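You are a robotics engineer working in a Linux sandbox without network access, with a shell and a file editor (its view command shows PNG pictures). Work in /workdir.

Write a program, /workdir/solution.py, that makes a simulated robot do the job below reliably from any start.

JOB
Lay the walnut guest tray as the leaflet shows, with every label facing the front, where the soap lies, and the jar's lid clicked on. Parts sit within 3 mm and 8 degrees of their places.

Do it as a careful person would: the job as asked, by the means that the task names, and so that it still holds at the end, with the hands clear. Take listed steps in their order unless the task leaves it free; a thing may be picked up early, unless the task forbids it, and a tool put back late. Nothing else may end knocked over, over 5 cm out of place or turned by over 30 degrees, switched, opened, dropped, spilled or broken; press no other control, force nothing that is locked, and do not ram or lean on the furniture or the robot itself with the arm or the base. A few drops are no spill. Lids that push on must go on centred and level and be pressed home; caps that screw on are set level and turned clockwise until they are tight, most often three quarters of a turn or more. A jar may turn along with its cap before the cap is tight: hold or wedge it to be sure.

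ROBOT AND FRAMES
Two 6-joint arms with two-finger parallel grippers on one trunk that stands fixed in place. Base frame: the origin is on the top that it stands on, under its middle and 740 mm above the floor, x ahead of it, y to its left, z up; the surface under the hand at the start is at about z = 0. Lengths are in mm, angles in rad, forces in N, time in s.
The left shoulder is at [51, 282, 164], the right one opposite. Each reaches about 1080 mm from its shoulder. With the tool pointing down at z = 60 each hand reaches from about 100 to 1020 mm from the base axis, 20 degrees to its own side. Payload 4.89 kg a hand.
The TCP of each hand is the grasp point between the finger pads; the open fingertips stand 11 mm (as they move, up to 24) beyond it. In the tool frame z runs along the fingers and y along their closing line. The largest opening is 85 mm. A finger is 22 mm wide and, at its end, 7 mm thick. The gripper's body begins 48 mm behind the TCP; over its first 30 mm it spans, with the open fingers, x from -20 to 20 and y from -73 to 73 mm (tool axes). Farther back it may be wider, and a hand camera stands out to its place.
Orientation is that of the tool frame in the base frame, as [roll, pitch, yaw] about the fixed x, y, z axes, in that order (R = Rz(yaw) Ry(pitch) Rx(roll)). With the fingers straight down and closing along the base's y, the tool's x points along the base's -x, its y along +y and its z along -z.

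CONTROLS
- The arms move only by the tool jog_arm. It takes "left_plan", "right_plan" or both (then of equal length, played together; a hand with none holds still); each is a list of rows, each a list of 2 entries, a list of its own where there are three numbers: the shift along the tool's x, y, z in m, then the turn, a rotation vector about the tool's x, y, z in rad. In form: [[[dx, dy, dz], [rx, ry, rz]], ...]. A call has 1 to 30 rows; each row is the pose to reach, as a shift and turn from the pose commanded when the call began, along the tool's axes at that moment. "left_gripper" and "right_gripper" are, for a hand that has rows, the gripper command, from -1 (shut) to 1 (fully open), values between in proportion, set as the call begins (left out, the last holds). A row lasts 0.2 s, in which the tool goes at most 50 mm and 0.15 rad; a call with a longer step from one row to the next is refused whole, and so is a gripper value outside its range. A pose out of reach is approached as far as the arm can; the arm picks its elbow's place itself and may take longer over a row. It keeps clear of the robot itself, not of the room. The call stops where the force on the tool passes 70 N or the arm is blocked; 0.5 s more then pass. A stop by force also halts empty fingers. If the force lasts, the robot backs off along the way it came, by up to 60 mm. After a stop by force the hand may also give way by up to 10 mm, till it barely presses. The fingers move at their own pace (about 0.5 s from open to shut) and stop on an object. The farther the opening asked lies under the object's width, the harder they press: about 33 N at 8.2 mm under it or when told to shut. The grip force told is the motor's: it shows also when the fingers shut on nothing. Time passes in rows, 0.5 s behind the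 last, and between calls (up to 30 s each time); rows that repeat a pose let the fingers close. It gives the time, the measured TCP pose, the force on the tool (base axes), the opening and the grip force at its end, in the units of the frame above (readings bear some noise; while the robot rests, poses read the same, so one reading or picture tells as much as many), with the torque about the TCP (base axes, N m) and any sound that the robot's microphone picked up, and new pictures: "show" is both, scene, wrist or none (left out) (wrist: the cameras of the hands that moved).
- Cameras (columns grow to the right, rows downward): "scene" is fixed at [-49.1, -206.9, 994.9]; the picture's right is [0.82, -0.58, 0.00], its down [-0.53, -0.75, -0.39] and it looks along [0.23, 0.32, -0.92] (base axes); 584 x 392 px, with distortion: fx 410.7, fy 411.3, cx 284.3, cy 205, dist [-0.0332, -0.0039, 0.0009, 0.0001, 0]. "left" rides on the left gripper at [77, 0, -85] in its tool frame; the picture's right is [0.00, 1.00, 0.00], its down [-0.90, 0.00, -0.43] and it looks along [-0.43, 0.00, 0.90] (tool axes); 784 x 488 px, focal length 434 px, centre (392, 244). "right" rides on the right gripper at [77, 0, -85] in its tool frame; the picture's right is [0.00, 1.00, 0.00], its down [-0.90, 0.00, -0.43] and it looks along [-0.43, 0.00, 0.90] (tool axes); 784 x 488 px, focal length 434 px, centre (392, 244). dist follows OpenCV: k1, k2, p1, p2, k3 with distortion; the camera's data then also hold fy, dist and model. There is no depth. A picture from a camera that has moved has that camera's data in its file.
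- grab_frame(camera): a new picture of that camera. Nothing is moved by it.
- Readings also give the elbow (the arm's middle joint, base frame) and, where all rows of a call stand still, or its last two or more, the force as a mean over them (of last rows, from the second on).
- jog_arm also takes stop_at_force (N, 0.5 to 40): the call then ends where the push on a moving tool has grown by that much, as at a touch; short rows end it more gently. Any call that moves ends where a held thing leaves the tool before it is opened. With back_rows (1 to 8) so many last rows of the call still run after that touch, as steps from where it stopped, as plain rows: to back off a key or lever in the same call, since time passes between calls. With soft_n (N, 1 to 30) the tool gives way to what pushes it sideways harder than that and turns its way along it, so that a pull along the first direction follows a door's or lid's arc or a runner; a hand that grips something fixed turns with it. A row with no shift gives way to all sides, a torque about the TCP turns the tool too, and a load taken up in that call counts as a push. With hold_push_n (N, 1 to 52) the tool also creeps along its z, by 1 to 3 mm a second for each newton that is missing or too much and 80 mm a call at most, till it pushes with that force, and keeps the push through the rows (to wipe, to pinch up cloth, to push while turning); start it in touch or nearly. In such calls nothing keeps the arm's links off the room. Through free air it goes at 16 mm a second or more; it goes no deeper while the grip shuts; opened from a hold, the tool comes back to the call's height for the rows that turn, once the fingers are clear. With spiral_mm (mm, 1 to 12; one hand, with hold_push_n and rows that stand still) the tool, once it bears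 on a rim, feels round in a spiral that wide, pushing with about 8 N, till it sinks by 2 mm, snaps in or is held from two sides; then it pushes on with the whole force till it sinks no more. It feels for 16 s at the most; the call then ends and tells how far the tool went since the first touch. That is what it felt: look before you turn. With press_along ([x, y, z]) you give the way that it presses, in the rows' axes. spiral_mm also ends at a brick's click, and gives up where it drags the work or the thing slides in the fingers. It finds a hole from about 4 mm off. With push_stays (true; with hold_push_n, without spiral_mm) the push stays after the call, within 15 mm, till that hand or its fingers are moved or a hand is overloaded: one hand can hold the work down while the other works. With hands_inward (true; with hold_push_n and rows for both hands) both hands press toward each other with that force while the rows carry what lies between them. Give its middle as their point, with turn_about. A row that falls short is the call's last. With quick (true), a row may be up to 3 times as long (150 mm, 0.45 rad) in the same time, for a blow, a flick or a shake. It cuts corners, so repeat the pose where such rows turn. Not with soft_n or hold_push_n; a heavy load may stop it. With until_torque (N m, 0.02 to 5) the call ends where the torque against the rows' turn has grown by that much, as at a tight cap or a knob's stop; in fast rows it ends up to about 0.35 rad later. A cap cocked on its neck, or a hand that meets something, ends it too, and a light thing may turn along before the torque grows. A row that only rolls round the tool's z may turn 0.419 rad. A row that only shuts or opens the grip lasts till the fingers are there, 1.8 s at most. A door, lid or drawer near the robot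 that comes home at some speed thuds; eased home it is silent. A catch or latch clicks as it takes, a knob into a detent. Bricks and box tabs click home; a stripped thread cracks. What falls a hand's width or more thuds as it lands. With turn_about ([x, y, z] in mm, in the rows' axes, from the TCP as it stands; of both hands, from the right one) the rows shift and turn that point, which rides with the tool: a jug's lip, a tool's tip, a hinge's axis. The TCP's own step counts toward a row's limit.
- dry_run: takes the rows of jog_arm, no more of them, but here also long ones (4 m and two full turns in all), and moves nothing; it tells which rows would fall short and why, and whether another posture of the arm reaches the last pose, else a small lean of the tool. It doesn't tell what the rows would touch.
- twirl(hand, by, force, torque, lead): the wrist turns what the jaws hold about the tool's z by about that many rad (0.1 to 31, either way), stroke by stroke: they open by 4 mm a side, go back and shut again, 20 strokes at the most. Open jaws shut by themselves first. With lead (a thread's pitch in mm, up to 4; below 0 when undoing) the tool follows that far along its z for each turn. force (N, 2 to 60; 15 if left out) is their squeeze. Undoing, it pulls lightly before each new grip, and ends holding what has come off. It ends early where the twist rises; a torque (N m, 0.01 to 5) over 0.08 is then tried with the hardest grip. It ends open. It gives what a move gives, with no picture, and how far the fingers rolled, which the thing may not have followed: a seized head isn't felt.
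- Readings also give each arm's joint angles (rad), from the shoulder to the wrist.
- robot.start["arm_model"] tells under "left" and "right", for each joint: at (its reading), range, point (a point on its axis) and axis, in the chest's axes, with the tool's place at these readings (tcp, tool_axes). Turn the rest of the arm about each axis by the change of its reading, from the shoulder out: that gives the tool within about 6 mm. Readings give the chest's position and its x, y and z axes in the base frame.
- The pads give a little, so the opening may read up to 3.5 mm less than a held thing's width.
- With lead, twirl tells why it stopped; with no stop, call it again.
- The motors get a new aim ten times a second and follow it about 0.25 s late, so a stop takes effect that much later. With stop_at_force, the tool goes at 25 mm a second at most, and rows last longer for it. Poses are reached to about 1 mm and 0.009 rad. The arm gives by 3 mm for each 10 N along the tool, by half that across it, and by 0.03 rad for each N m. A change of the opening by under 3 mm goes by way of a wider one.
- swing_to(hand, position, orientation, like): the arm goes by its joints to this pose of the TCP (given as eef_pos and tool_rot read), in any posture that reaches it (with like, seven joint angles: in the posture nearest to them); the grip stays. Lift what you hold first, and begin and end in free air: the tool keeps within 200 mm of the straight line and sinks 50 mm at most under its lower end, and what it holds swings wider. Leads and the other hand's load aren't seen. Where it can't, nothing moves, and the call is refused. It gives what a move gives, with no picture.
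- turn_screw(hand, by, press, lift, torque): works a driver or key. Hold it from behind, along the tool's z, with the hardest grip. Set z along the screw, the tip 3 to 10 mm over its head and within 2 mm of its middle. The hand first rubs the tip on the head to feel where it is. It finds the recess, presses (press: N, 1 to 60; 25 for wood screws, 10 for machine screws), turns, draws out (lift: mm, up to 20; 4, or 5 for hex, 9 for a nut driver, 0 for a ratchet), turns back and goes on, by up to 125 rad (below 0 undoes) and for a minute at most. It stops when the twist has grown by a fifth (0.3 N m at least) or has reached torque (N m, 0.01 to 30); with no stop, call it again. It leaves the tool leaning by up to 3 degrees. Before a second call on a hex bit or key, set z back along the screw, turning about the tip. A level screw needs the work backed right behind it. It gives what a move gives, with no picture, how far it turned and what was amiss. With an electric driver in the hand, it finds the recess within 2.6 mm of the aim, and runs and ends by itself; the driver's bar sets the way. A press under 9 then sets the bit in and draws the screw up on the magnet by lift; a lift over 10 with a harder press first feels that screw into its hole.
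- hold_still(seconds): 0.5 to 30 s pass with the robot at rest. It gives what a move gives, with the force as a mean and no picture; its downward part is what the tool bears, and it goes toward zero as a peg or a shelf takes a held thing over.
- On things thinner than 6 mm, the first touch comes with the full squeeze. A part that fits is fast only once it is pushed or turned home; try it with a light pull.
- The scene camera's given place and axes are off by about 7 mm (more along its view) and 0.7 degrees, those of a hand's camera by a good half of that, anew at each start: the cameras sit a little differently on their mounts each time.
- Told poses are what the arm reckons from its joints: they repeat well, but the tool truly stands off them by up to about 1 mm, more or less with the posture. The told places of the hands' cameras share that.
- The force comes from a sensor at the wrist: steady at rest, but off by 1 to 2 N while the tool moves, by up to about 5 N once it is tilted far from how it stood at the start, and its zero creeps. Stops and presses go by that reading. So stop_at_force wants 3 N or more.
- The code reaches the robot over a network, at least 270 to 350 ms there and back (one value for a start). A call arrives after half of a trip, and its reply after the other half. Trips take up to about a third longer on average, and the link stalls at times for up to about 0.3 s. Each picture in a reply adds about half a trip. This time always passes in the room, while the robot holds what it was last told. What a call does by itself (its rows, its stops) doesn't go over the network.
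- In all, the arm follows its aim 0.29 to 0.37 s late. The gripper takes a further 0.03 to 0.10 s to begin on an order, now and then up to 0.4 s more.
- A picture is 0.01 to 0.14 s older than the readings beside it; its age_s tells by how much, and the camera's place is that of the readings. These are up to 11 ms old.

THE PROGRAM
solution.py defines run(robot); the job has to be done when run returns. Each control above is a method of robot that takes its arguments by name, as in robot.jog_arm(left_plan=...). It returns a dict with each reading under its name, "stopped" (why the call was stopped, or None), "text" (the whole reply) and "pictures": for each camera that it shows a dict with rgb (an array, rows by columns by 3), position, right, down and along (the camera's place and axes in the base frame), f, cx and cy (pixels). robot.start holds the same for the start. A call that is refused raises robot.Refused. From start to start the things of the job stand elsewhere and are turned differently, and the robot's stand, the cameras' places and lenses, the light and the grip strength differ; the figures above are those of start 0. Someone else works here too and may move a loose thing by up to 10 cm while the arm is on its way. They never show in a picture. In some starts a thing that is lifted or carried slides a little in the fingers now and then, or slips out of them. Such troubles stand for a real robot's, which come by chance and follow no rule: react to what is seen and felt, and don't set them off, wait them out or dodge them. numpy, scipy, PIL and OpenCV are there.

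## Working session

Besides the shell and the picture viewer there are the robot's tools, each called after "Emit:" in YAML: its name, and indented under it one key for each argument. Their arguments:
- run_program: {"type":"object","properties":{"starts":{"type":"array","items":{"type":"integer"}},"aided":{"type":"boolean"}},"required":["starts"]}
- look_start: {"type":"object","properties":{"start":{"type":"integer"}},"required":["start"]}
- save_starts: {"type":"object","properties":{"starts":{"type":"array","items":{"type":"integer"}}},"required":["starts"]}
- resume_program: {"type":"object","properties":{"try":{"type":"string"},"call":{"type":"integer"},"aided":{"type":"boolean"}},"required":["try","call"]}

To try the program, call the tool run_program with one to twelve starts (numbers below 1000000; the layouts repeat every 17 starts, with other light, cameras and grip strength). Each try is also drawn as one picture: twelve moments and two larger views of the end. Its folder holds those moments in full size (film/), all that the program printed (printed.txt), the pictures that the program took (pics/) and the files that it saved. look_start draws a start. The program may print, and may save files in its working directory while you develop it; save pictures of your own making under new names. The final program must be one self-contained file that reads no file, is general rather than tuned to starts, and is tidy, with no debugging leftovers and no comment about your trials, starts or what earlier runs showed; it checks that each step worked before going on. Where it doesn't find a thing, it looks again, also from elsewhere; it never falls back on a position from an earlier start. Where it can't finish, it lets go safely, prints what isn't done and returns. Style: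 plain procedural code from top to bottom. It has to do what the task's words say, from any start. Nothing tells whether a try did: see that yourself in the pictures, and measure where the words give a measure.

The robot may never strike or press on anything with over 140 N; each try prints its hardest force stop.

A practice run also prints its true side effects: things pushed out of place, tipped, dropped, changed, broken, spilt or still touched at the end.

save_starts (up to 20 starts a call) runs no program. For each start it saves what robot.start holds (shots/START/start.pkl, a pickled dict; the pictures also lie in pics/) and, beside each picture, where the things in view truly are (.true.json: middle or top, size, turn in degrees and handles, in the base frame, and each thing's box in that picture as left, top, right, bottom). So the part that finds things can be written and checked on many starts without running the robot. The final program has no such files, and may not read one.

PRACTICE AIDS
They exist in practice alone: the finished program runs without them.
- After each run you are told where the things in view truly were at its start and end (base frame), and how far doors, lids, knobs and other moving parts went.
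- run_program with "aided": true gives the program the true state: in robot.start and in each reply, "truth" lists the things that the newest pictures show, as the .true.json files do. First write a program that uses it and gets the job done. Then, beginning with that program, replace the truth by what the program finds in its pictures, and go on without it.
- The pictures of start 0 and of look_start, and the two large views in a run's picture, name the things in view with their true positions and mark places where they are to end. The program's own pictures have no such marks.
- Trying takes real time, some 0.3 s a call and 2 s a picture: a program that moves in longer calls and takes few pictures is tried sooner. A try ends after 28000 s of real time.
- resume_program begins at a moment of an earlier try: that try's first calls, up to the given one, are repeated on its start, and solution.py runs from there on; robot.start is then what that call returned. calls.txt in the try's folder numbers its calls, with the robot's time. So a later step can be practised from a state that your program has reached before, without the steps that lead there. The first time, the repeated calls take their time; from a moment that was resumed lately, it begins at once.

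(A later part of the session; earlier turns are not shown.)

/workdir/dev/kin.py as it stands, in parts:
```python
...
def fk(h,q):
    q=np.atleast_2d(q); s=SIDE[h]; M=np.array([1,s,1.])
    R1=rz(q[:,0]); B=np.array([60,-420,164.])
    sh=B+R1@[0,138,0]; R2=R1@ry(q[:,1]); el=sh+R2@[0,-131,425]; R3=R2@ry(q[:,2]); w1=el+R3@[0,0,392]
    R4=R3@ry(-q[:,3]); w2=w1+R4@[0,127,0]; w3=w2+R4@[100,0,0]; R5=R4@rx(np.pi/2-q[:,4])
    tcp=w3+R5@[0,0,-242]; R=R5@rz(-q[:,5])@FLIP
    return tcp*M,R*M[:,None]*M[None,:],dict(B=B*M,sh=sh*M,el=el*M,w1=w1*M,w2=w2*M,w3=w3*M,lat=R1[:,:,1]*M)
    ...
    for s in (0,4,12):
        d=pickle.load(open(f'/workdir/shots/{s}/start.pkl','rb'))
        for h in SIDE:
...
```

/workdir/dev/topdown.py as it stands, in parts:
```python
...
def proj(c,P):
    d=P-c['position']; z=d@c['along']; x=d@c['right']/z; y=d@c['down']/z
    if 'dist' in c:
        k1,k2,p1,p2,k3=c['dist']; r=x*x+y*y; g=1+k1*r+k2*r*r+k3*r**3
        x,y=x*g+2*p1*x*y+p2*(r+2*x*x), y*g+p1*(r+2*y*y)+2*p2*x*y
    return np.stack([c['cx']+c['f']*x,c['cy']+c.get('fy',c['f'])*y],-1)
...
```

```bash
cd /workdir; sed -e 's/right hand would fall short: row . //' runs/004_start0/printed.txt | cut -c1-90; python3 -c "
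import cv2,numpy as np,pickle
L=pickle.load(open('runs/004_start0/log.pkl','rb'))
ims=[(t,r['pictures'][h]['rgb'][::-1,::-1,::-1]) for t,h,r in L if h in r['pictures']]
ims=[(255*(i/255)**.65).astype('u1') for _,i in ims]
print(len(ims))
cv2.imwrite('tmp/a.png',np.hstack([i[:,200:600] for i in ims]))
"
```

```text
short right [  97.79301576 -169.38247192  226.27673335] 28.447442653666066 ht hand out of 
right joints allow a turn about the tool's z of: [1.047, 0.0]
chest position: [0.0, -0.1, 164.0]
chest axes: [[1.0, 0.0, 0.0], [0.0, 1.0, 0.0], [0.0, 0.0, 1.0]]
30 0 0 (row 3: the arm would meet the robot's body; short by 108.0 mm and 0.0 rad; no clea
30 0 90 (row 3: the arm would meet the robot's body; short by 111.0 mm and 0.0 rad; no cle
30 0 180 (row 3: the arm would meet the robot's body; short by 74.0 mm and 0.0 rad; no cle
30 -45 0 (row 3: the arm would meet the robot's body; short by 110.0 mm and 0.0 rad; no cl
30 -45 90 (row 3: the arm would meet the robot's body; short by 110.0 mm and 0.0 rad; no c
30 -45 180 (row 3: the arm would meet the robot's body; short by 70.0 mm and 0.0 rad; no c
30 -90 0 right hand would fall short: row 2, 3 (row 2: the arm would meet the robot's body
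30 -90 90 right hand would fall short: row 2, 3 (row 2: the arm would meet the robot's bod
30 -90 180 right hand would fall short: row 2, 3 (row 2: the arm would meet the robot's bo
70 0 0 (row 3: the arm would meet the robot's body; short by 99.0 mm and 0.0 rad; no clear
70 0 90 (row 3: the arm would meet the robot's body; short by 92.0 mm and 0.0 rad; no clea
70 0 180 (row 3: the arm would meet the robot's body; short by 58.0 mm and 0.0 rad; no cle
70 -45 0 (row 3: the arm would meet the robot's body; short by 104.0 mm and 0.0 rad; no cl
70 -45 90 (row 3: the arm would meet the robot's body; short by 98.0 mm and 0.0 rad; no cl
70 -45 180 (row 3: the arm would meet the robot's body; short by 64.0 mm and 0.0 rad; no c
70 -90 0 (row 3: the arm would meet the robot's body; short by 114.0 mm and 0.0 rad; no cl
70 -90 90 (row 3: the arm would meet the robot's body; short by 94.0 mm and 0.0 rad; no cl
70 -90 180 (row 3: the arm would meet the robot's body; short by 73.0 mm and 0.0 rad; no c
110 0 0 (row 3: the arm would meet the robot's body; short by 89.0 mm and 0.0 rad; no clea
110 0 90 (row 3: the arm would meet the robot's body; short by 83.0 mm and 0.0 rad; no cle
110 0 180 (row 3: the arm would meet the robot's body; short by 49.0 mm and 0.0 rad; no cl
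110 -45 0 (row 3: the arm would meet the robot's body; short by 95.0 mm and 0.0 rad; no cl
110 -45 90 (row 3: the arm would meet the robot's body; short by 84.0 mm and 0.0 rad; no c
110 -45 180 (row 3: the arm would meet the robot's body; short by 56.0 mm and 0.0 rad; no 
110 -90 0 (row 3: the arm would meet the robot's body; short by 108.0 mm and 0.0 rad; no c
110 -90 90 (row 3: the arm would meet the robot's body; short by 94.0 mm and 0.0 rad; no c
110 -90 180 (row 3: the arm would meet the robot's body; short by 71.0 mm and 0.0 rad; no 
160 0 0 (row 3: the arm would meet the robot's body; short by 77.0 mm and 0.0 rad; no clea
160 0 90 (row 3: the arm would meet the robot's body; short by 71.0 mm and 0.0 rad; no cle
160 0 180 (row 3: the arm would meet the robot's body; short by 37.0 mm and 0.0 rad; no cl
160 -45 0 (row 3: the arm would meet the robot's body; short by 82.0 mm and 0.0 rad; no cl
160 -45 90 (row 3: the arm would meet the robot's body; short by 76.0 mm and 0.0 rad; no c
160 -45 180 (row 3: the arm would meet the robot's body; short by 47.0 mm and 0.0 rad; no 
160 -90 0 (row 3: the arm would meet the robot's body; short by 40.0 mm and 0.0 rad; no cl
160 -90 90 (row 3: the arm would meet the robot's body; short by 89.0 mm and 0.0 rad; no c
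160 -90 180 (row 3: the arm would meet the robot's body; short by 61.0 mm and 0.0 rad; no 
250 0 0 (row 3: the arm would meet the robot's body; short by 56.0 mm and 0.0 rad; no clea
250 0 90 (row 3: the arm would meet the robot's body; short by 49.0 mm and 0.0 rad; no cle
250 0 180 (row 3: the arm would meet the robot's body; short by 15.0 mm and 0.0 rad; no cl
250 -45 0 every row is in reach
250 -45 90 (row 3: the arm would meet the robot's body; short by 49.0 mm and 0.0 rad; no c
250 -45 180 every row is in reach
250 -90 0 (row 3: the arm would meet the robot's body; short by 34.0 mm and 0.0 rad; no cl
250 -90 90 (row 3: the arm would meet the robot's body; short by 30.0 mm and 0.0 rad; no c
250 -90 180 (row 3: the arm would meet the robot's body; short by 34.0 mm and 0.0 rad; no 
400 0 0 (row 3: the arm would meet the robot's body; short by 21.0 mm and 0.0 rad; no clea
400 0 90 (row 3: the arm would meet the robot's body; short by 13.0 mm and 0.0 rad; no cle
400 0 180 every row is in reach
400 -45 0 every row is in reach
400 -45 90 every row is in reach
400 -45 180 every row is in reach
400 -90 0 (row 3: the arm would meet the robot's body; short by 30.0 mm and 0.0 rad; no cl
400 -90 90 (row 3: the arm would meet the robot's body; short by 31.0 mm and 0.0 rad; no c
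400 -90 180 (row 3: the arm would meet the robot's body; short by 30.0 mm and 0.0 rad; no 
3
```

View /workdir/tmp/a.png

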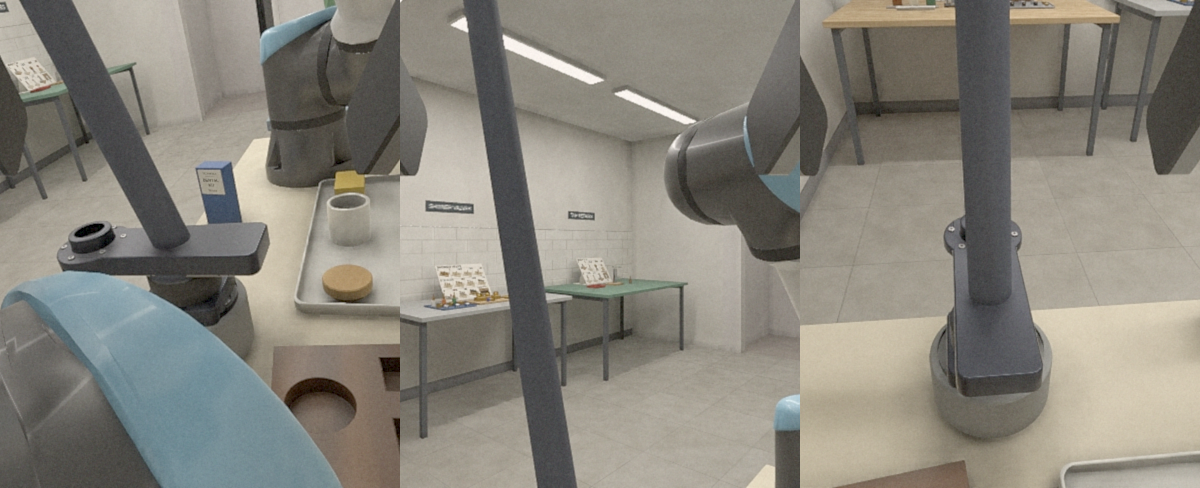

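```bash
cd /workdir; cat > tmp/m.py <<'EOF'
import sys; sys.path.insert(0,'dev')
from topdown import proj
import cv2,numpy as np,pickle
L=pickle.load(open('runs/004_start0/log.pkl','rb'))+pickle.load(open('runs/003_start0/log.pkl','rb'))
C=[r['pictures'][h] for t,h,r in L if h in r['pictures'] and t=='mast']
def ray(c,u,v):
    u,v=783-u,487-v
    d=c['along']+c['right']*(u-c['cx'])/c['f']+c['down']*(v-c['cy'])/c['f']; return c['position'],d/np.linalg.norm(d)
def tri(*obs):
    A=0;b=0
    for k,u,v in obs:
        p,d=ray(C[k],u,v); M=np.eye(3)-np.outer(d,d); A=A+M; b=b+M@p
    return np.linalg.solve(A,b).round(1)
print('far front top',tri((0,468,225),(2,440,372),(3,459,300)))
print('near front top',tri((0,457,251),(2,360,374),(3,392,318)))
print('near front bot',tri((0,455,274),(2,362,393),(3,392,340)))
print('ring top',tri((0,290,232),(3,358,216)))
print('pole foot',tri((0,370,238),(2,388,297),(3,388,258)))
o=[]
def line(im,c,P,col=(0,255,0)):
    uv=proj(c,np.array(P,float)); cv2.polylines(im,[(uv*16).astype('i4')],False,col,1,16,4)
t=np.linspace(0,6.3,40)
for c in C:
    im=(255*(c['rgb'][...,::-1]/255)**.6).astype('u1').copy()
    for z in (0,50): line(im,c,np.c_[50*np.cos(t),50*np.sin(t),0*t+z])
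    for z in (100,118): line(im,c,[[75,24,z],[75,-24,z],[-85,-24,z],[-85,24,z],[75,24,z]])
    for z in range(120,700,60): line(im,c,np.c_[15*np.cos(t)-.235*(z-118),15*np.sin(t),0*t+z],(0,0,255))
    o.append(im[::-1,::-1][:,200:600])
cv2.imwrite('tmp/a.png',np.hstack(o))
EOF
python3 tmp/m.py
```

```text
far front top [ 74.2  23.3 104.9]
near front top [ 75.5 -25.9 106.9]
near front bot [ 71.8 -25.   85.7]
ring top [-78.6  -5.4 118.3]
pole foot [ -0.5  -2.6 106.6]
```

View /workdir/tmp/a.png

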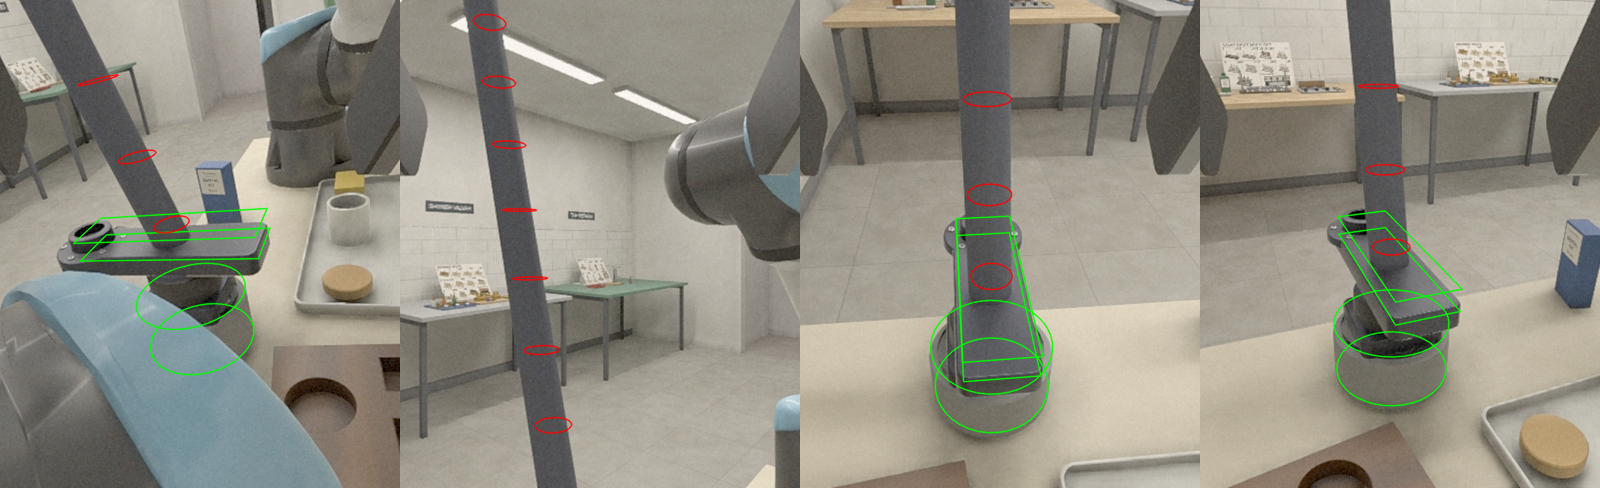

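```bash
cd /workdir; cat > tmp/m.py <<'EOF'
import sys; sys.path.insert(0,'dev')
from topdown import proj
import cv2,numpy as np,pickle
L=pickle.load(open('runs/003_start0/log.pkl','rb'))
C=[r['pictures'][h] for t,h,r in L if h in r['pictures']]
def plane(c,o,ex,ey,us,vs,k,g=10,gam=.5):
    U,V=np.meshgrid(np.arange(us[0],us[1],1/k),np.arange(vs[1],vs[0],-1/k))
    uv=proj(c,np.array(o)+U[...,None]*np.array(ex)+V[...,None]*np.array(ey)).astype('f4')
    im=cv2.remap((255*(c['rgb'][...,::-1]/255)**gam).astype('u1'),uv[...,0],uv[...,1],2)
    for x in range(us[0],us[1],g):
        for y in range(vs[0],vs[1],g): cv2.circle(im,(int((x-us[0])*k),int((vs[1]-y)*k)),1 if x%50 or y%50 else 3,(0,0,255),-1)
    return im
top=np.hstack([plane(c,[300,200,250],[1,0,0],[0,0,1],(-110,80) if i==0 else (-90,90),(-30,160),3) for i,c in enumerate(C[4:7])])
def face(c,ctr,yaw,d):
    a=np.radians(yaw); ex=np.array([np.cos(a),np.sin(a),0]); ey=np.array([-np.sin(a),np.cos(a),0])
    return plane(c,np.array(ctr)-ey*d,ex,[0,0,1],(-30,30),(-10,110),5,gam=.7)
bot=np.hstack([face(C[3],[315,-14,0],-77,15),face(C[7],[300,330,0],166,15),face(C[10],[124,285,4],-90,18)])
bot=np.pad(bot,((0,0),(0,top.shape[1]-bot.shape[1]),(0,0)))
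cv2.imwrite('tmp/a.png',np.vstack([top,bot]))
EOF
python3 tmp/m.py; MUJOCO_GL=osmesa python3 -c "
import mujoco
m=mujoco.MjModel.from_xml_string('<mujoco><worldbody><geom size=\"1\"/></worldbody></mujoco>'); r=mujoco.Renderer(m); print('ok')" 2>&1 | tail -1
```

```text
AttributeError: 'NoneType' object has no attribute 'glGetError'
```

View /workdir/tmp/a.png

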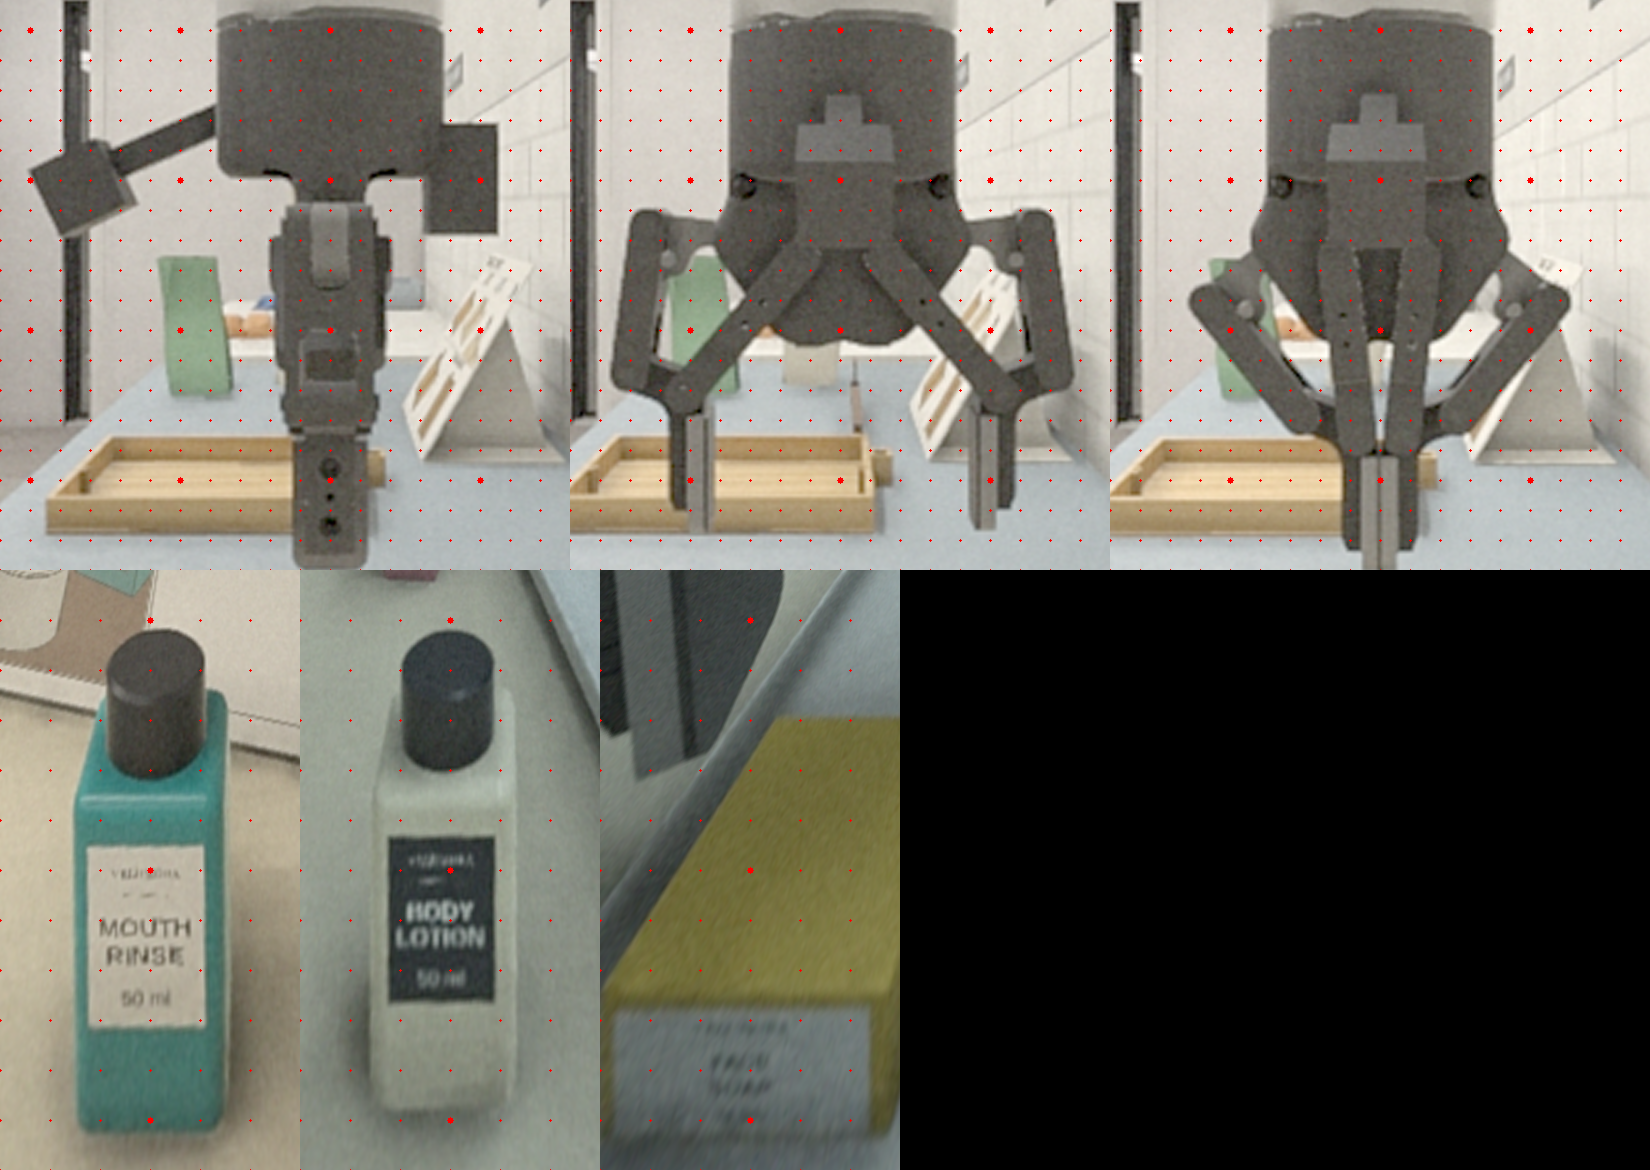

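```bash
cd /workdir; mkdir -p src; cat > src/a_model.py <<'EOF'
"""Lay the walnut guest tray as its leaflet shows.

Lengths are in mm, angles in rad unless named otherwise, and poses are 4 x 4 matrices.  A part's
frame has its origin under the middle of its foot, z up and the label facing -y.  The guest tray's
frame has its front, where the soap lies, at -y.  `cell` is a dict of all that is known so far.
"""
import itertools

import cv2
import numpy as np
from scipy import ndimage
from scipy.spatial.transform import Rotation

# ---------------------------------------------------------------------------------- the things

TRAY_TOP = 21.0
SUPPLY_FLOOR = 4.0
JAR_HEIGHT = 46.0
LID_PLUG = 7.0

# A block is (half x, half y, bottom, top, corner radius); a label is (half width, bottom, top).
BOTTLE = [(15, 15, 0, 66, 3.0), (10.5, 10.5, 66, 82, 10.5)]
PARTS = {
    "lotion": dict(blocks=BOTTLE, label=(11.2, 19, 54), place=(-98.5, 31, 7), grips=(42, 52)),
    "rinse": dict(blocks=BOTTLE, label=(11.2, 19, 54), place=(-45.5, 31, 7), grips=(42, 52)),
    "dental kit": dict(blocks=[(22, 12, 0, 90, 0)], label=(18, 45, 85), place=(20, 31, 7), grips=(58, 72)),
    "shower cap": dict(blocks=[(22, 12, 0, 62, 0)], label=(18, 20, 55), place=(90, 31, 7), grips=(32, 44)),
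    "soap": dict(blocks=[(29, 18, 0, 30, 0)], label=(25.5, 3, 27), place=(55, -31, 11), grips=(13, 18)),
    "jar": dict(blocks=[(22.5, 22.5, 0, JAR_HEIGHT, 22.5)], label=None, place=(-71, -28, 9), grips=(20, 30)),
    "lid": dict(blocks=[(22.5, 22.5, LID_PLUG, 17, 22.5), (18.5, 18.5, 0, LID_PLUG, 18.5)], label=None,
                place=(-71, -28, 9 + JAR_HEIGHT - LID_PLUG), grips=(8.5, 11.5)),
}
TRAY_BLOCK = (128, 61, 0, TRAY_TOP, 0)
SUPPLY_HALF = (150, 80)
LEAFLET_HALF, LEAFLET_DEPTH, LEAFLET_TOP = 210, 193, 265
COUNTER_HALF = (360, 650)

# ---------------------------------------------------------------------------------- the robot

HANDS = ("left", "right")
MIRROR = {"left": np.array([1, -1, 1, 1.0]), "right": np.ones(4)}
SHOULDER = np.array([60, -420, 164.0])
UPPER_ARM, FOREARM, SIDEWAYS, WRIST, TOOL = 425, 392, 134, 100, 242
JOINT_LOW = np.array([-2.85, -1.55, 0.15, -1.05, 0.35, -2.98])
JOINT_HIGH = np.array([2.85, 1.85, 2.75, 4.65, 2.79, 2.98])
JOINT_SWEEP = np.array([550, 550, 450, 280, 280, 100.0])
PARKED = np.array([-0.9, -0.25, 1.65, 1.4, np.pi / 2, 0.0])
FULL_OPENING = 85.0
FAR = 40.0


class Trouble(Exception):
    """A step did not work."""


def pose(place=(0, 0, 0), yaw=0.0, pitch=0.0, roll=0.0):
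    """Poses from places and angles about z, y and x; the arguments broadcast."""
    place = np.asarray(place, float)
    angles = np.stack(np.broadcast_arrays(roll, pitch, yaw, place[..., 0])[:3], -1)
    out = np.zeros(angles.shape[:-1] + (4, 4))
    out[..., :3, :3] = Rotation.from_euler("xyz", angles.reshape(-1, 3)).as_matrix().reshape(out[..., :3, :3].shape)
    out[..., :3, 3] = place
    out[..., 3, 3] = 1
    return out


def nudge(change):
    """The pose of a shift followed by a rotation vector."""
    out = pose(change[:3])
    out[:3, :3] = Rotation.from_rotvec(change[3:]).as_matrix()
    return out


def change_of(frame):
    """The shift and rotation vector of a pose."""
    return np.r_[frame[:3, 3], Rotation.from_matrix(frame[:3, :3]).as_rotvec()]


def inverse(frame):
    return np.linalg.inv(frame)


def apply(frame, points):
    return np.asarray(points, float) @ np.swapaxes(frame[..., :3, :3], -1, -2) + (
        frame[..., None, :3, 3] if frame.ndim > 2 else frame[:3, 3])


def raised(frame, height):
    return pose((0, 0, height)) @ frame


def yaw_of(frame):
    return np.arctan2(frame[1, 0], frame[0, 0])


def unit(vectors):
    return vectors / np.maximum(np.linalg.norm(vectors, axis=-1, keepdims=True), 1e-9)


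DOWN = pose(pitch=np.pi)


def links(hand, joints):
    """The tool's poses and the arm's capsules (start, end, radius) for rows of joint angles."""
    q = np.atleast_2d(joints).T
    turret = pose(SHOULDER, yaw=q[0])
    upper = turret @ pose((0, 138, 0), pitch=q[1])
    fore = upper @ pose((0, -131, UPPER_ARM), pitch=q[2])
    wrist = fore @ pose((0, 127, FOREARM), pitch=-q[3])
    tool = wrist @ pose((WRIST, 0, 0), roll=np.pi / 2 - q[4]) @ pose((0, 0, -TOOL), yaw=-q[5]) @ DOWN
    mirror = MIRROR[hand]
    capsules = [(apply(link, [a])[:, 0] * mirror[:3], apply(link, [b])[:, 0] * mirror[:3], radius)
                for link, a, b, radius in (
                    (upper, (0, -100, 0), (0, 20, 0), 60), (upper, (0, 0, 0), (0, 0, 400), 50),
                    (fore, (0, 0, 0), (0, 150, 0), 60), (fore, (0, 0, 10), (0, 0, 390), 40),
                    (wrist, (0, -147, 0), (0, 0, 0), 42), (wrist, (-18, 0, 0), (100, 0, 0), 42),
                    (tool, (0, 0, -262), (0, 0, -135), 41))]
    return tool * mirror * mirror[:, None], capsules


def solve(hand, tools):
    """Joint angles for tool poses, and which of these are within the arm's range."""
    mirror = MIRROR[hand]
    tools = np.reshape(tools, (-1, 4, 4)) * mirror * mirror[:, None]
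    wrist = tools[:, :3, 3] - TOOL * tools[:, :3, 2] - SHOULDER
    radius = np.maximum(np.hypot(wrist[:, 0], wrist[:, 1]), SIDEWAYS)
    turret = np.arctan2(wrist[:, 1], wrist[:, 0]) - np.arcsin(SIDEWAYS / radius)
    rest = pose(yaw=-turret) @ tools @ DOWN
    pitch, roll = np.arctan2(rest[:, 0, 2], rest[:, 2, 2]), -np.arcsin(np.clip(rest[:, 1, 2], -1, 1))
    spin = inverse(pose(pitch=pitch, roll=roll)) @ rest
    out = np.sqrt(radius ** 2 - SIDEWAYS ** 2) - WRIST * np.cos(pitch)
    up = wrist[:, 2] + WRIST * np.sin(pitch)
    elbow = np.arccos(np.clip((out ** 2 + up ** 2 - UPPER_ARM ** 2 - FOREARM ** 2) / (2 * UPPER_ARM * FOREARM), -1, 1))
    lean = np.arctan2(out, up) - np.arctan2(FOREARM * np.sin(elbow), UPPER_ARM + FOREARM * np.cos(elbow))
    joints = np.stack([turret, lean, elbow, lean + elbow - pitch, np.pi / 2 - roll,
                       -np.arctan2(spin[:, 1, 0], spin[:, 0, 0])], 1)
    return joints, (radius > SIDEWAYS + 25) & (joints > JOINT_LOW).all(1) & (joints < JOINT_HIGH).all(1)


def tip_reach(opening):
    """How far the fingertips stand beyond the TCP."""
    return np.sqrt(57.15 ** 2 - (opening / 2 - 5) ** 2) - 32.1


def hand_balls(opening):
    """The gripper with its camera as balls (x, y, z, radius) in the tool frame."""
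    side, tip = opening / 2, tip_reach(opening)
    crank = np.radians(39 - 46 * opening / FULL_OPENING)
    outer = np.linspace((side + 25, tip - 46), (30.6 + 33 * np.cos(crank), -83.5 + 33 * np.sin(crank)), 4)
    inner = np.linspace((side + 8, tip - 42), (12.7, -77), 4)
    finger = [(x, side + 3.5, tip - 3, 3.5) for x in (-8, 0, 8)]
    finger += [(x, side + 6.5, tip - back, 6.5) for x in (-5, 5) for back in (11, 20, 29)]
    finger += [(x, y, z, 9) for x in (-8, 8) for y, z in outer]
    finger += [(x, y, z, 7) for x in (-13, 0, 13) for y, z in inner]
    finger += [(0, 12, -68, 20), (0, 24, -84, 20), (-43, 8, -98, 17), (-43, 8, -113, 17)]
    ring = [(27 * np.cos(a), 27 * np.sin(a), -114, 12) for a in np.arange(8) * np.pi / 4]
    return np.vstack([finger, np.multiply(finger, (1, -1, 1, 1)), ring, [(82, 0, -100, 20), (53, 0, -115, 10)]])


# ---------------------------------------------------------------------------------- the room

def solid(frame, block, swell=0.0):
    """A box with round upright edges, as (pose of its middle, half sizes, corner radius, swell)."""
    half_x, half_y, bottom, top, corner = block
    return frame @ pose((0, 0, (bottom + top) / 2)), np.array([half_x, half_y, (top - bottom) / 2]), corner, swell


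def rod(start, end, radius):
    along = np.subtract(end, start)
    frame = pose(start, np.arctan2(along[1], along[0]), np.arctan2(np.hypot(along[0], along[1]), along[2]))
    return solid(frame, (0, 0, 0, np.linalg.norm(along), 0), radius)


MAST = [solid(pose(), (50, 50, 0, 45, 50)), solid(pose(), (43, 43, 45, 86, 43)),
        solid(pose((-10, 0, 0)), (86, 26, 85, 107, 6)), solid(pose((-79, 0, 0)), (35, 35, 85, 120, 35)),
        rod((0, 0, 107), (-150, 0, 770), 17), solid(pose((-150, 0, 0)), (70, 90, 740, 900, 0))]
PEDESTALS = [solid(pose((60, y, 0)), block) for y in (-420, 420) for block in ((76, 76, 0, 60, 76), (63, 63, 60, 235, 63))]


def solids_of(name, frame):
    if name in PARTS:
        return [solid(frame, block) for block in PARTS[name]["blocks"]]
    if name == "tray":
        return [solid(frame, TRAY_BLOCK)]
    if name == "leaflet":
        slope, length = np.arctan2(LEAFLET_TOP, LEAFLET_DEPTH), np.hypot(LEAFLET_TOP, LEAFLET_DEPTH)
        return [solid(frame @ pose((0, 0, LEAFLET_TOP / 2), roll=slope), (LEAFLET_HALF, length / 2, -130, 0, 0), 5)]
    x, y = SUPPLY_HALF
    return [solid(frame, (x, y, 0, SUPPLY_FLOOR, 10))] + [
        solid(frame @ pose((side * a, side * b, 0)), (c, d, 0, 14, 0))
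        for side in (-1, 1) for a, b, c, d in ((x - 2.5, 0, 2.5, y), (0, y - 2.5, x, 2.5))]


def arm_solids(hand, joints):
    tool, capsules = links(hand, joints)
    return [rod(a[0], b[0], radius) for a, b, radius in capsules] + [
        solid(tool[0], (20, 75, -104, 24, 0)), solid(tool[0] @ pose((22, 0, 0)), (80, 20, -125, -82, 0))]


def obstacles(cell, hand, without=(), other_joints=None):
    """All that one arm has to keep clear of."""
    other = HANDS[hand == "left"]
    solids = MAST + PEDESTALS + cell["walls"]
    solids += arm_solids(other, joints_now(cell, other) if other_joints is None else other_joints)
    return solids + [s for name, frame in cell["poses"].items() if name not in without for s in solids_of(name, frame)]


def distance(points, solids, beyond=FAR):
    """The signed distance of points from the nearest solid, told no farther than `beyond`."""
    flat = points.reshape(-1, 3)
    out = np.full(len(flat), float(beyond))
    for frame, half, corner, swell in solids:
        span = np.abs(frame[:3, :3]) @ half + swell + beyond
        near = np.flatnonzero(np.abs(flat[:, 2] - frame[2, 3]) < span[2])
        near = near[(np.abs(flat[near, :2] - frame[:2, 3]) < span[:2]).all(1)]
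        x, y, z = (np.abs((flat[near] - frame[:3, 3]) @ frame[:3, :3]) - half + (corner, corner, 0)).T
        side = np.hypot(np.maximum(x, 0), np.maximum(y, 0)) + np.minimum(np.maximum(x, y), 0) - corner
        gap = np.hypot(np.maximum(side, 0), np.maximum(z, 0)) + np.minimum(np.maximum(side, z), 0) - swell
        out[near] = np.minimum(out[near], gap)
    return out.reshape(points.shape[:-1])


def hull_points(name):
    """Points on a part's upright edges and sides."""
    points = []
    for half_x, half_y, bottom, top, corner in PARTS[name]["blocks"]:
        ring = ([(corner * np.cos(a), corner * np.sin(a)) for a in np.arange(8) * np.pi / 4] if corner == half_x else
                list(itertools.product((-half_x, 0, half_x), (-half_y, 0, half_y))))
        points += [(x, y, z) for x, y in ring for z in np.linspace(bottom, top, 2 + int((top - bottom) / 25))]
    return np.array(points)


def clearance(hand, joints, opening, solids, load=None, floor=0.0):
    """For rows of joint angles, the least gap of the arm and the points that it carries."""
    tool, capsules = links(hand, joints)
    balls = hand_balls(opening)
    if load is not None:
        balls = np.vstack([balls, np.c_[load, np.zeros(len(load))]])
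    points, radii = apply(tool, balls[:, :3]), balls[:, 3]
    gap = (points[..., 2] - radii).min(1) - floor
    gap = np.minimum(gap, (distance(points, solids, FAR + 20) - radii).min(1))
    chains = [np.linspace(a, b, 2 + int(np.linalg.norm(b[0] - a[0]) / radius * 1.5), axis=1) for a, b, radius in capsules]
    for index, (chain, (_, _, radius)) in enumerate(zip(chains, capsules)):
        against = solids if index > 1 else [s for s in solids if not any(s is p for p in PEDESTALS)]
        gap = np.minimum(gap, distance(chain, against, FAR + radius).min(1) - radius - (0 if index == 0 else 5))
    for index in (0, 1, 3):
        a, b, radius = capsules[index]
        own = [(points, radii)] + [(chains[k], capsules[k][2]) for k in ((4, 5, 6) if index < 2 else (6,))]
        for spots, size in own:
            offset, axis = spots - a[:, None], (b - a)[:, None]
            along = np.clip((offset * axis).sum(-1) / (axis * axis).sum(-1), 0, 1)
            gap = np.minimum(gap, (np.linalg.norm(offset - along[..., None] * axis, axis=-1) - size).min(1) - radius - 6)
    return np.minimum(gap, FAR)
EOF
cat > src/b_motion.py <<'EOF'


# ---------------------------------------------------------------------------------- moving

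ROW_SHIFT, ROW_TURN, CALL_ROWS = 42.0, 0.135, 22
TRAVEL_GAP = 10.0
OVER_THINGS = 100.0


def tool_now(cell, hand):
    roll, pitch, yaw = cell["reading"][hand + "_tool_rot"]
    return pose(cell["reading"][hand + "_eef_pos"], yaw, pitch, roll)


def joints_now(cell, hand):
    return solve(hand, tool_now(cell, hand))[0][0]


def opening_now(cell, hand):
    return float(np.clip(cell["reading"][hand + "_gripper_width"], 0, FULL_OPENING))


def load_now(cell, hand):
    """Points of what the hand holds, in the tool frame."""
    if cell["held"][hand] is None:
        return None
    name, in_hand = cell["held"][hand]
    return apply(in_hand, hull_points(name))


def jog(cell, hand, tools, opening=None, **options):
    """One call that takes the tool through these poses; gives the reply."""
    origin = inverse(tool_now(cell, hand))
    changes = [change_of(origin @ tool) for tool in tools]
    options[hand + "_plan"] = [[(change[:3] / 1000).tolist(), change[3:].tolist()] for change in changes]
    if opening is not None:
        options[hand + "_gripper"] = float(np.clip(2 * opening / FULL_OPENING - 1, -1, 1))
    cell["reading"] = cell["robot"].jog_arm(**options)
    return cell["reading"]


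def line(start, goal, step=ROW_SHIFT):
    """Poses along a straight line, without the first."""
    change = change_of(inverse(start) @ goal)
    rows = int(max(np.linalg.norm(change[:3]) / step, np.linalg.norm(change[3:]) / ROW_TURN)) + 1
    return [start @ nudge(change * k / rows) for k in range(1, rows + 1)]


def slide(cell, hand, goal, step=25.0, **options):
    """Go straight to a pose; gives the reason for a stop, if there was one."""
    for _ in range(10):
        tools = line(tool_now(cell, hand), goal, step)
        stopped = jog(cell, hand, tools[:CALL_ROWS], **options)["stopped"]
        if stopped or len(tools) <= CALL_ROWS:
            break
    return stopped


def settle(cell, hand, goal, within=0.3):
    """Correct the small errors that are left after a move."""
    for _ in range(4):
        error = change_of(inverse(tool_now(cell, hand)) @ goal)
        if np.linalg.norm(error[:3]) < within and np.linalg.norm(error[3:]) < within / 80:
            return
        jog(cell, hand, line(tool_now(cell, hand), goal, 10.0) + [goal])


def set_opening(cell, hand, opening, rows=4):
    jog(cell, hand, [tool_now(cell, hand)] * rows, opening)


def between(start, goal, step=12.0):
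    """Joint angles from one posture to another, close enough together for a collision check."""
    return np.linspace(start, goal, 2 + int(np.linalg.norm((goal - start) * JOINT_SWEEP) / step))


def length_of(path):
    return np.linalg.norm(np.diff(path, axis=0) * JOINT_SWEEP, axis=1).sum()


def route(hand, start, goal, gaps):
    """Postures that lead from start to goal, or None; `gaps` gives the clearance of postures."""
    end_gaps = gaps(np.array([start, goal]))

    def free(a, b):
        joints = between(a, b)
        need = np.full(len(joints), TRAVEL_GAP)
        for end, gap in zip((start, goal), end_gaps):
            need = np.minimum(need, gap - 0.5 + 0.04 * np.linalg.norm((joints - end) * JOINT_SWEEP, axis=1))
        return (gaps(joints[::5]) > need[::5]).all() and (gaps(joints) > need).all()

    if free(start, goal):
        return [start, goal]
    random = np.random.default_rng(0)
    ends = links(hand, [start, goal])[0]
    lifted, reachable = solve(hand, [raised(end, height) for height in (30, 70, 140, 220) for end in ends])
    count = 900
    mix = random.uniform(0, 1, (count, 1))
    spread = random.uniform(0.05, 1, (count, 1)) * random.normal(size=(count, 6)) * (0.6, 0.35, 0.35, 0, 0, 1.3)
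    drawn = start + mix * (goal - start) + spread
    drawn[:, 3] += spread[:, 1] + spread[:, 2]
    drawn = np.vstack([lifted[reachable], drawn[((drawn > JOINT_LOW) & (drawn < JOINT_HIGH)).all(1)]])
    drawn = drawn[gaps(drawn) > TRAVEL_GAP]
    drawn = sorted(drawn, key=lambda via: length_of([start, via, goal]))
    trees = ([[start]], [[goal]])
    for via in drawn[:40] + drawn[40::3]:
        joined = []
        for tree in trees:
            nearest = sorted(tree, key=lambda branch: length_of([branch[-1], via]))[:2]
            branch = next((branch for branch in nearest if free(branch[-1], via)), None)
            if branch is not None:
                tree.append(branch + [via])
                joined.append(branch)
        if len(joined) == 2:
            path = joined[0] + [via] + joined[1][::-1]
            short = [0]
            while short[-1] < len(path) - 1:
                short.append(next(k for k in range(len(path) - 1, short[-1], -1)
                                  if k == short[-1] + 1 or free(path[short[-1]], path[k])))
            return [path[k] for k in short]
    return None


def rows_along(hand, path, pace):
    """Tool poses for the rows of a path, with a gentle start and end."""
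    tools = links(hand, np.vstack([between(a, b, 3.0) for a, b in zip(path, path[1:])]))[0]
    steps = inverse(tools[:-1]) @ tools[1:]
    effort = np.maximum(np.linalg.norm(steps[:, :3, 3], axis=1) / (ROW_SHIFT * pace),
                        Rotation.from_matrix(steps[:, :3, :3]).magnitude() / ROW_TURN)
    spent = np.r_[0, np.cumsum(effort)]
    shares = np.r_[0.4, np.ones(int(spent[-1] / 0.93) + 1), 0.4]
    marks = np.cumsum(shares) / shares.sum() * spent[-1]
    return tools[np.minimum(np.searchsorted(spent, marks), len(tools) - 1)]


def travel_gaps(cell, hand, opening):
    solids, load = obstacles(cell, hand), load_now(cell, hand)
    return lambda joints: clearance(hand, joints, opening, solids, load, OVER_THINGS)


def travel(cell, hand, goal, opening=None):
    """Take the tool to a pose above the things, by a way that keeps clear of all that is known."""
    joints, reachable = solve(hand, goal)
    gaps = travel_gaps(cell, hand, max(opening or 0, opening_now(cell, hand)))
    path = route(hand, joints_now(cell, hand), joints[0], gaps) if reachable[0] else None
    if path is None:
        raise Trouble("no clear way for the %s hand" % hand)
    tools = rows_along(hand, path, 0.7 if cell["held"][hand] else 1.0)
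    for part in np.array_split(tools, -(-len(tools) // CALL_ROWS)):
        reply = jog(cell, hand, part, opening)
        if reply["stopped"] or np.linalg.norm(tool_now(cell, hand)[:3, 3] - part[-1][:3, 3]) > 12:
            raise Trouble("the %s arm stopped on its way: %s" % (hand, reply["stopped"]))


def park(cell, hand):
    """Take an arm out of the other's way and out of the scene camera's view."""
    if np.abs(joints_now(cell, hand) - PARKED)[:5].max() > 0.05:
        parked = np.r_[PARKED[:5], np.clip(joints_now(cell, hand)[5], -2.5, 2.5)]
        travel(cell, hand, links(hand, parked)[0][0])


def take_turn(cell, hand):
    """Let this hand be the one that works."""
    park(cell, HANDS[hand == "left"])
EOF
cat > dev/build.py <<'EOF'
import sys,glob
src=''.join(open(f).read() for f in sorted(glob.glob('/workdir/src/*.py')))
open('/workdir/dev/core.py','w').write(src)
for t in sys.argv[1:]: src+='\n\n'+open(t).read()
open('/workdir/solution.py','w').write(src)
EOF
python3 dev/build.py; cat > tmp/t.py <<'EOF'
import sys; sys.path.insert(0,'/workdir/dev')
from core import *
import kin,pickle,time,re
q=np.array([.5,.1,1.5,1.2,1.1,2])
for h in HANDS:
    T=links(h,q)[0][0]; p,R,_=kin.fk(h,q); print(abs(T[:3,3]-p).max(),abs(T[:3,:3]-R).max(),solve(h,T))
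print(links('left',PARKED)[0].round(1),tip_reach(np.array([0,24,30,45,58,85])))
D=pickle.load(open('runs/004_start0/dry.pkl','rb'))
o=[]
for a,b,R,t in D:
    m=re.search(r'row 3: .*?short by ([\d.]+)',t)
    if m:
        T=pose(b+unit(a-b)*float(m.group(1))); T[:3,:3]=R
        q,ok=solve('right',T); o.append(round(clearance('right',q,85,MAST[4:]+PEDESTALS)[0]))
print(o)
qs=between(PARKED,PARKED+[1.5,0,.3,.3,0,1]); t=time.time(); clearance('left',qs,85,MAST*5+PEDESTALS); print(len(qs),time.time()-t)
EOF
python3 tmp/t.py
```

```text
2.842170943040401e-14 1.1102230246251565e-16 (array([[0.5, 0.1, 1.5, 1.2, 1.1, 2. ]]), array([ True]))
2.842170943040401e-14 1.1102230246251565e-16 (array([[0.5, 0.1, 1.5, 1.2, 1.1, 2. ]]), array([ True]))
[[[-6.000e-01 -8.000e-01 -0.000e+00  4.019e+02]
  [-8.000e-01  6.000e-01 -0.000e+00  6.353e+02]
  [ 0.000e+00 -0.000e+00 -1.000e+00  4.004e+02]
  [ 0.000e+00 -0.000e+00  0.000e+00  1.000e+00]]] [24.83085719 24.61968353 24.16830813 22.30471027 19.76639085 11.02623911]
[-7, 18, 5, -6, 18, -4, -7, 0, -1, -4, 6, -4, -2, 2, -3, -7, -1, -1, -4, -4, -4, -2, 1, -2, -8, -2, -1, -3, -3, -2, -5, -2, -3, -9, -3, -3, -4, -2, 3, -2, -10, -5, -3, -5, -3]
72 0.01192784309387207
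```

```bash
cd /workdir; cat > tmp/t.py <<'EOF'
import sys; sys.path.insert(0,'/workdir/dev')
from core import *
import pickle
np.set_printoptions(suppress=True,precision=2,linewidth=150)
L=pickle.load(open('runs/003_start0/log.pkl','rb'))+[('s',h,pickle.load(open(f'shots/{s}/start.pkl','rb'))) for s in range(4) for h in HANDS]
for t,h,r in L:
    if h not in r['pictures']: continue
    c=r['pictures'][h]; T=np.eye(4); T[:3]=np.c_[c['right'],c['down'],c['along'],c['position']]
    x=inverse(tool_now({'reading':r},h))@T
    print(t,h,x[:3,3],change_of(x)[3:]*1000,c['age_s'],c['rgb'].mean((0,1)))
EOF
python3 tmp/t.py; grep -A12 "short right" runs/004_start0/printed.txt | head -3
```

```text
tray right [ 76.94   0.23 -86.41] [-346.45 -348.28 1541.5 ] 0.013 [108.46  98.15  80.12]
tray right [ 77.02  -0.36 -85.89] [-347.41 -346.13 1542.18] 0.034 [120.83 108.37  87.86]
mast right [ 76.01  -0.33 -85.86] [-350.74 -346.34 1543.29] 0.023 [110.5  103.88  89.94]
rinse right [ 75.91  -0.1  -85.83] [-347.54 -349.39 1541.22] 0.042 [147.68 136.77 114.97]
grip right [ 75.27  -0.51 -85.13] [-347.83 -347.6  1542.63] 0.021 [120.6  116.62 105.34]
grip right [ 75.32  -0.41 -85.29] [-347.26 -346.75 1542.61] 0.024 [127.55 123.37 111.53]
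grip right [ 75.64  -0.11 -85.25] [-348.35 -346.55 1543.43] 0.015 [136.73 132.23 119.67]
lotion left [ 76.49  -0.36 -84.44] [-351.62 -349.74 1540.71] 0.039 [ 97.35 105.43  95.62]
jar left [ 76.54   0.27 -84.46] [-351.28 -347.85 1541.17] 0.041 [ 95.05 103.89  97.63]
lid left [ 76.42   0.25 -84.32] [-351.7  -348.72 1541.5 ] 0.033 [84.76 93.15 88.91]
soap left [ 77.52  -0.42 -84.51] [-346.83 -349.5  1541.19] 0.03 [ 92.36 101.49  94.78]
s left [ 77.1   -0.69 -84.6 ] [-346.84 -350.21 1541.52] 0.034 [117.88 129.29 122.7 ]
s right [ 76.8   0.2 -86.2] [-347.49 -349.11 1542.35] 0.027 [113.32 105.77  89.78]
s left [ 77.2   0.1 -84.5] [-348.73 -348.96 1539.67] 0.069 [120.13 118.59 104.12]
s right [ 76.7   -0.22 -86.  ] [-349.18 -347.45 1541.16] 0.089 [108.88 113.29 104.37]
s left [ 77.13   0.7  -84.65] [-347.84 -348.56 1541.59] 0.024 [122.43 124.66 115.82]
s right [ 77.2   -0.39 -86.2 ] [-348.29 -349.06 1540.55] 0.05 [119.34 111.47  96.71]
s left [ 76.6  -0.4 -84.7] [-348.   -346.82 1543.67] 0.041 [114.42 105.98  90.53]
s right [ 76.9    0.38 -86.  ] [-348.47 -348.43 1543.92] 0.034 [89.18 86.01 77.15]
short right [  97.79301576 -169.38247192  226.27673335] 28.447442653666066 ht hand out of reach, approached as far as the arm can: row 16 (row 16: the arm would meet the robot's body; short by 5.0 mm and 0.052 rad)
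right joints allow a turn about the tool's z of: [1.047, 0.0]
chest position: [0.0, -0.1, 164.0]
```

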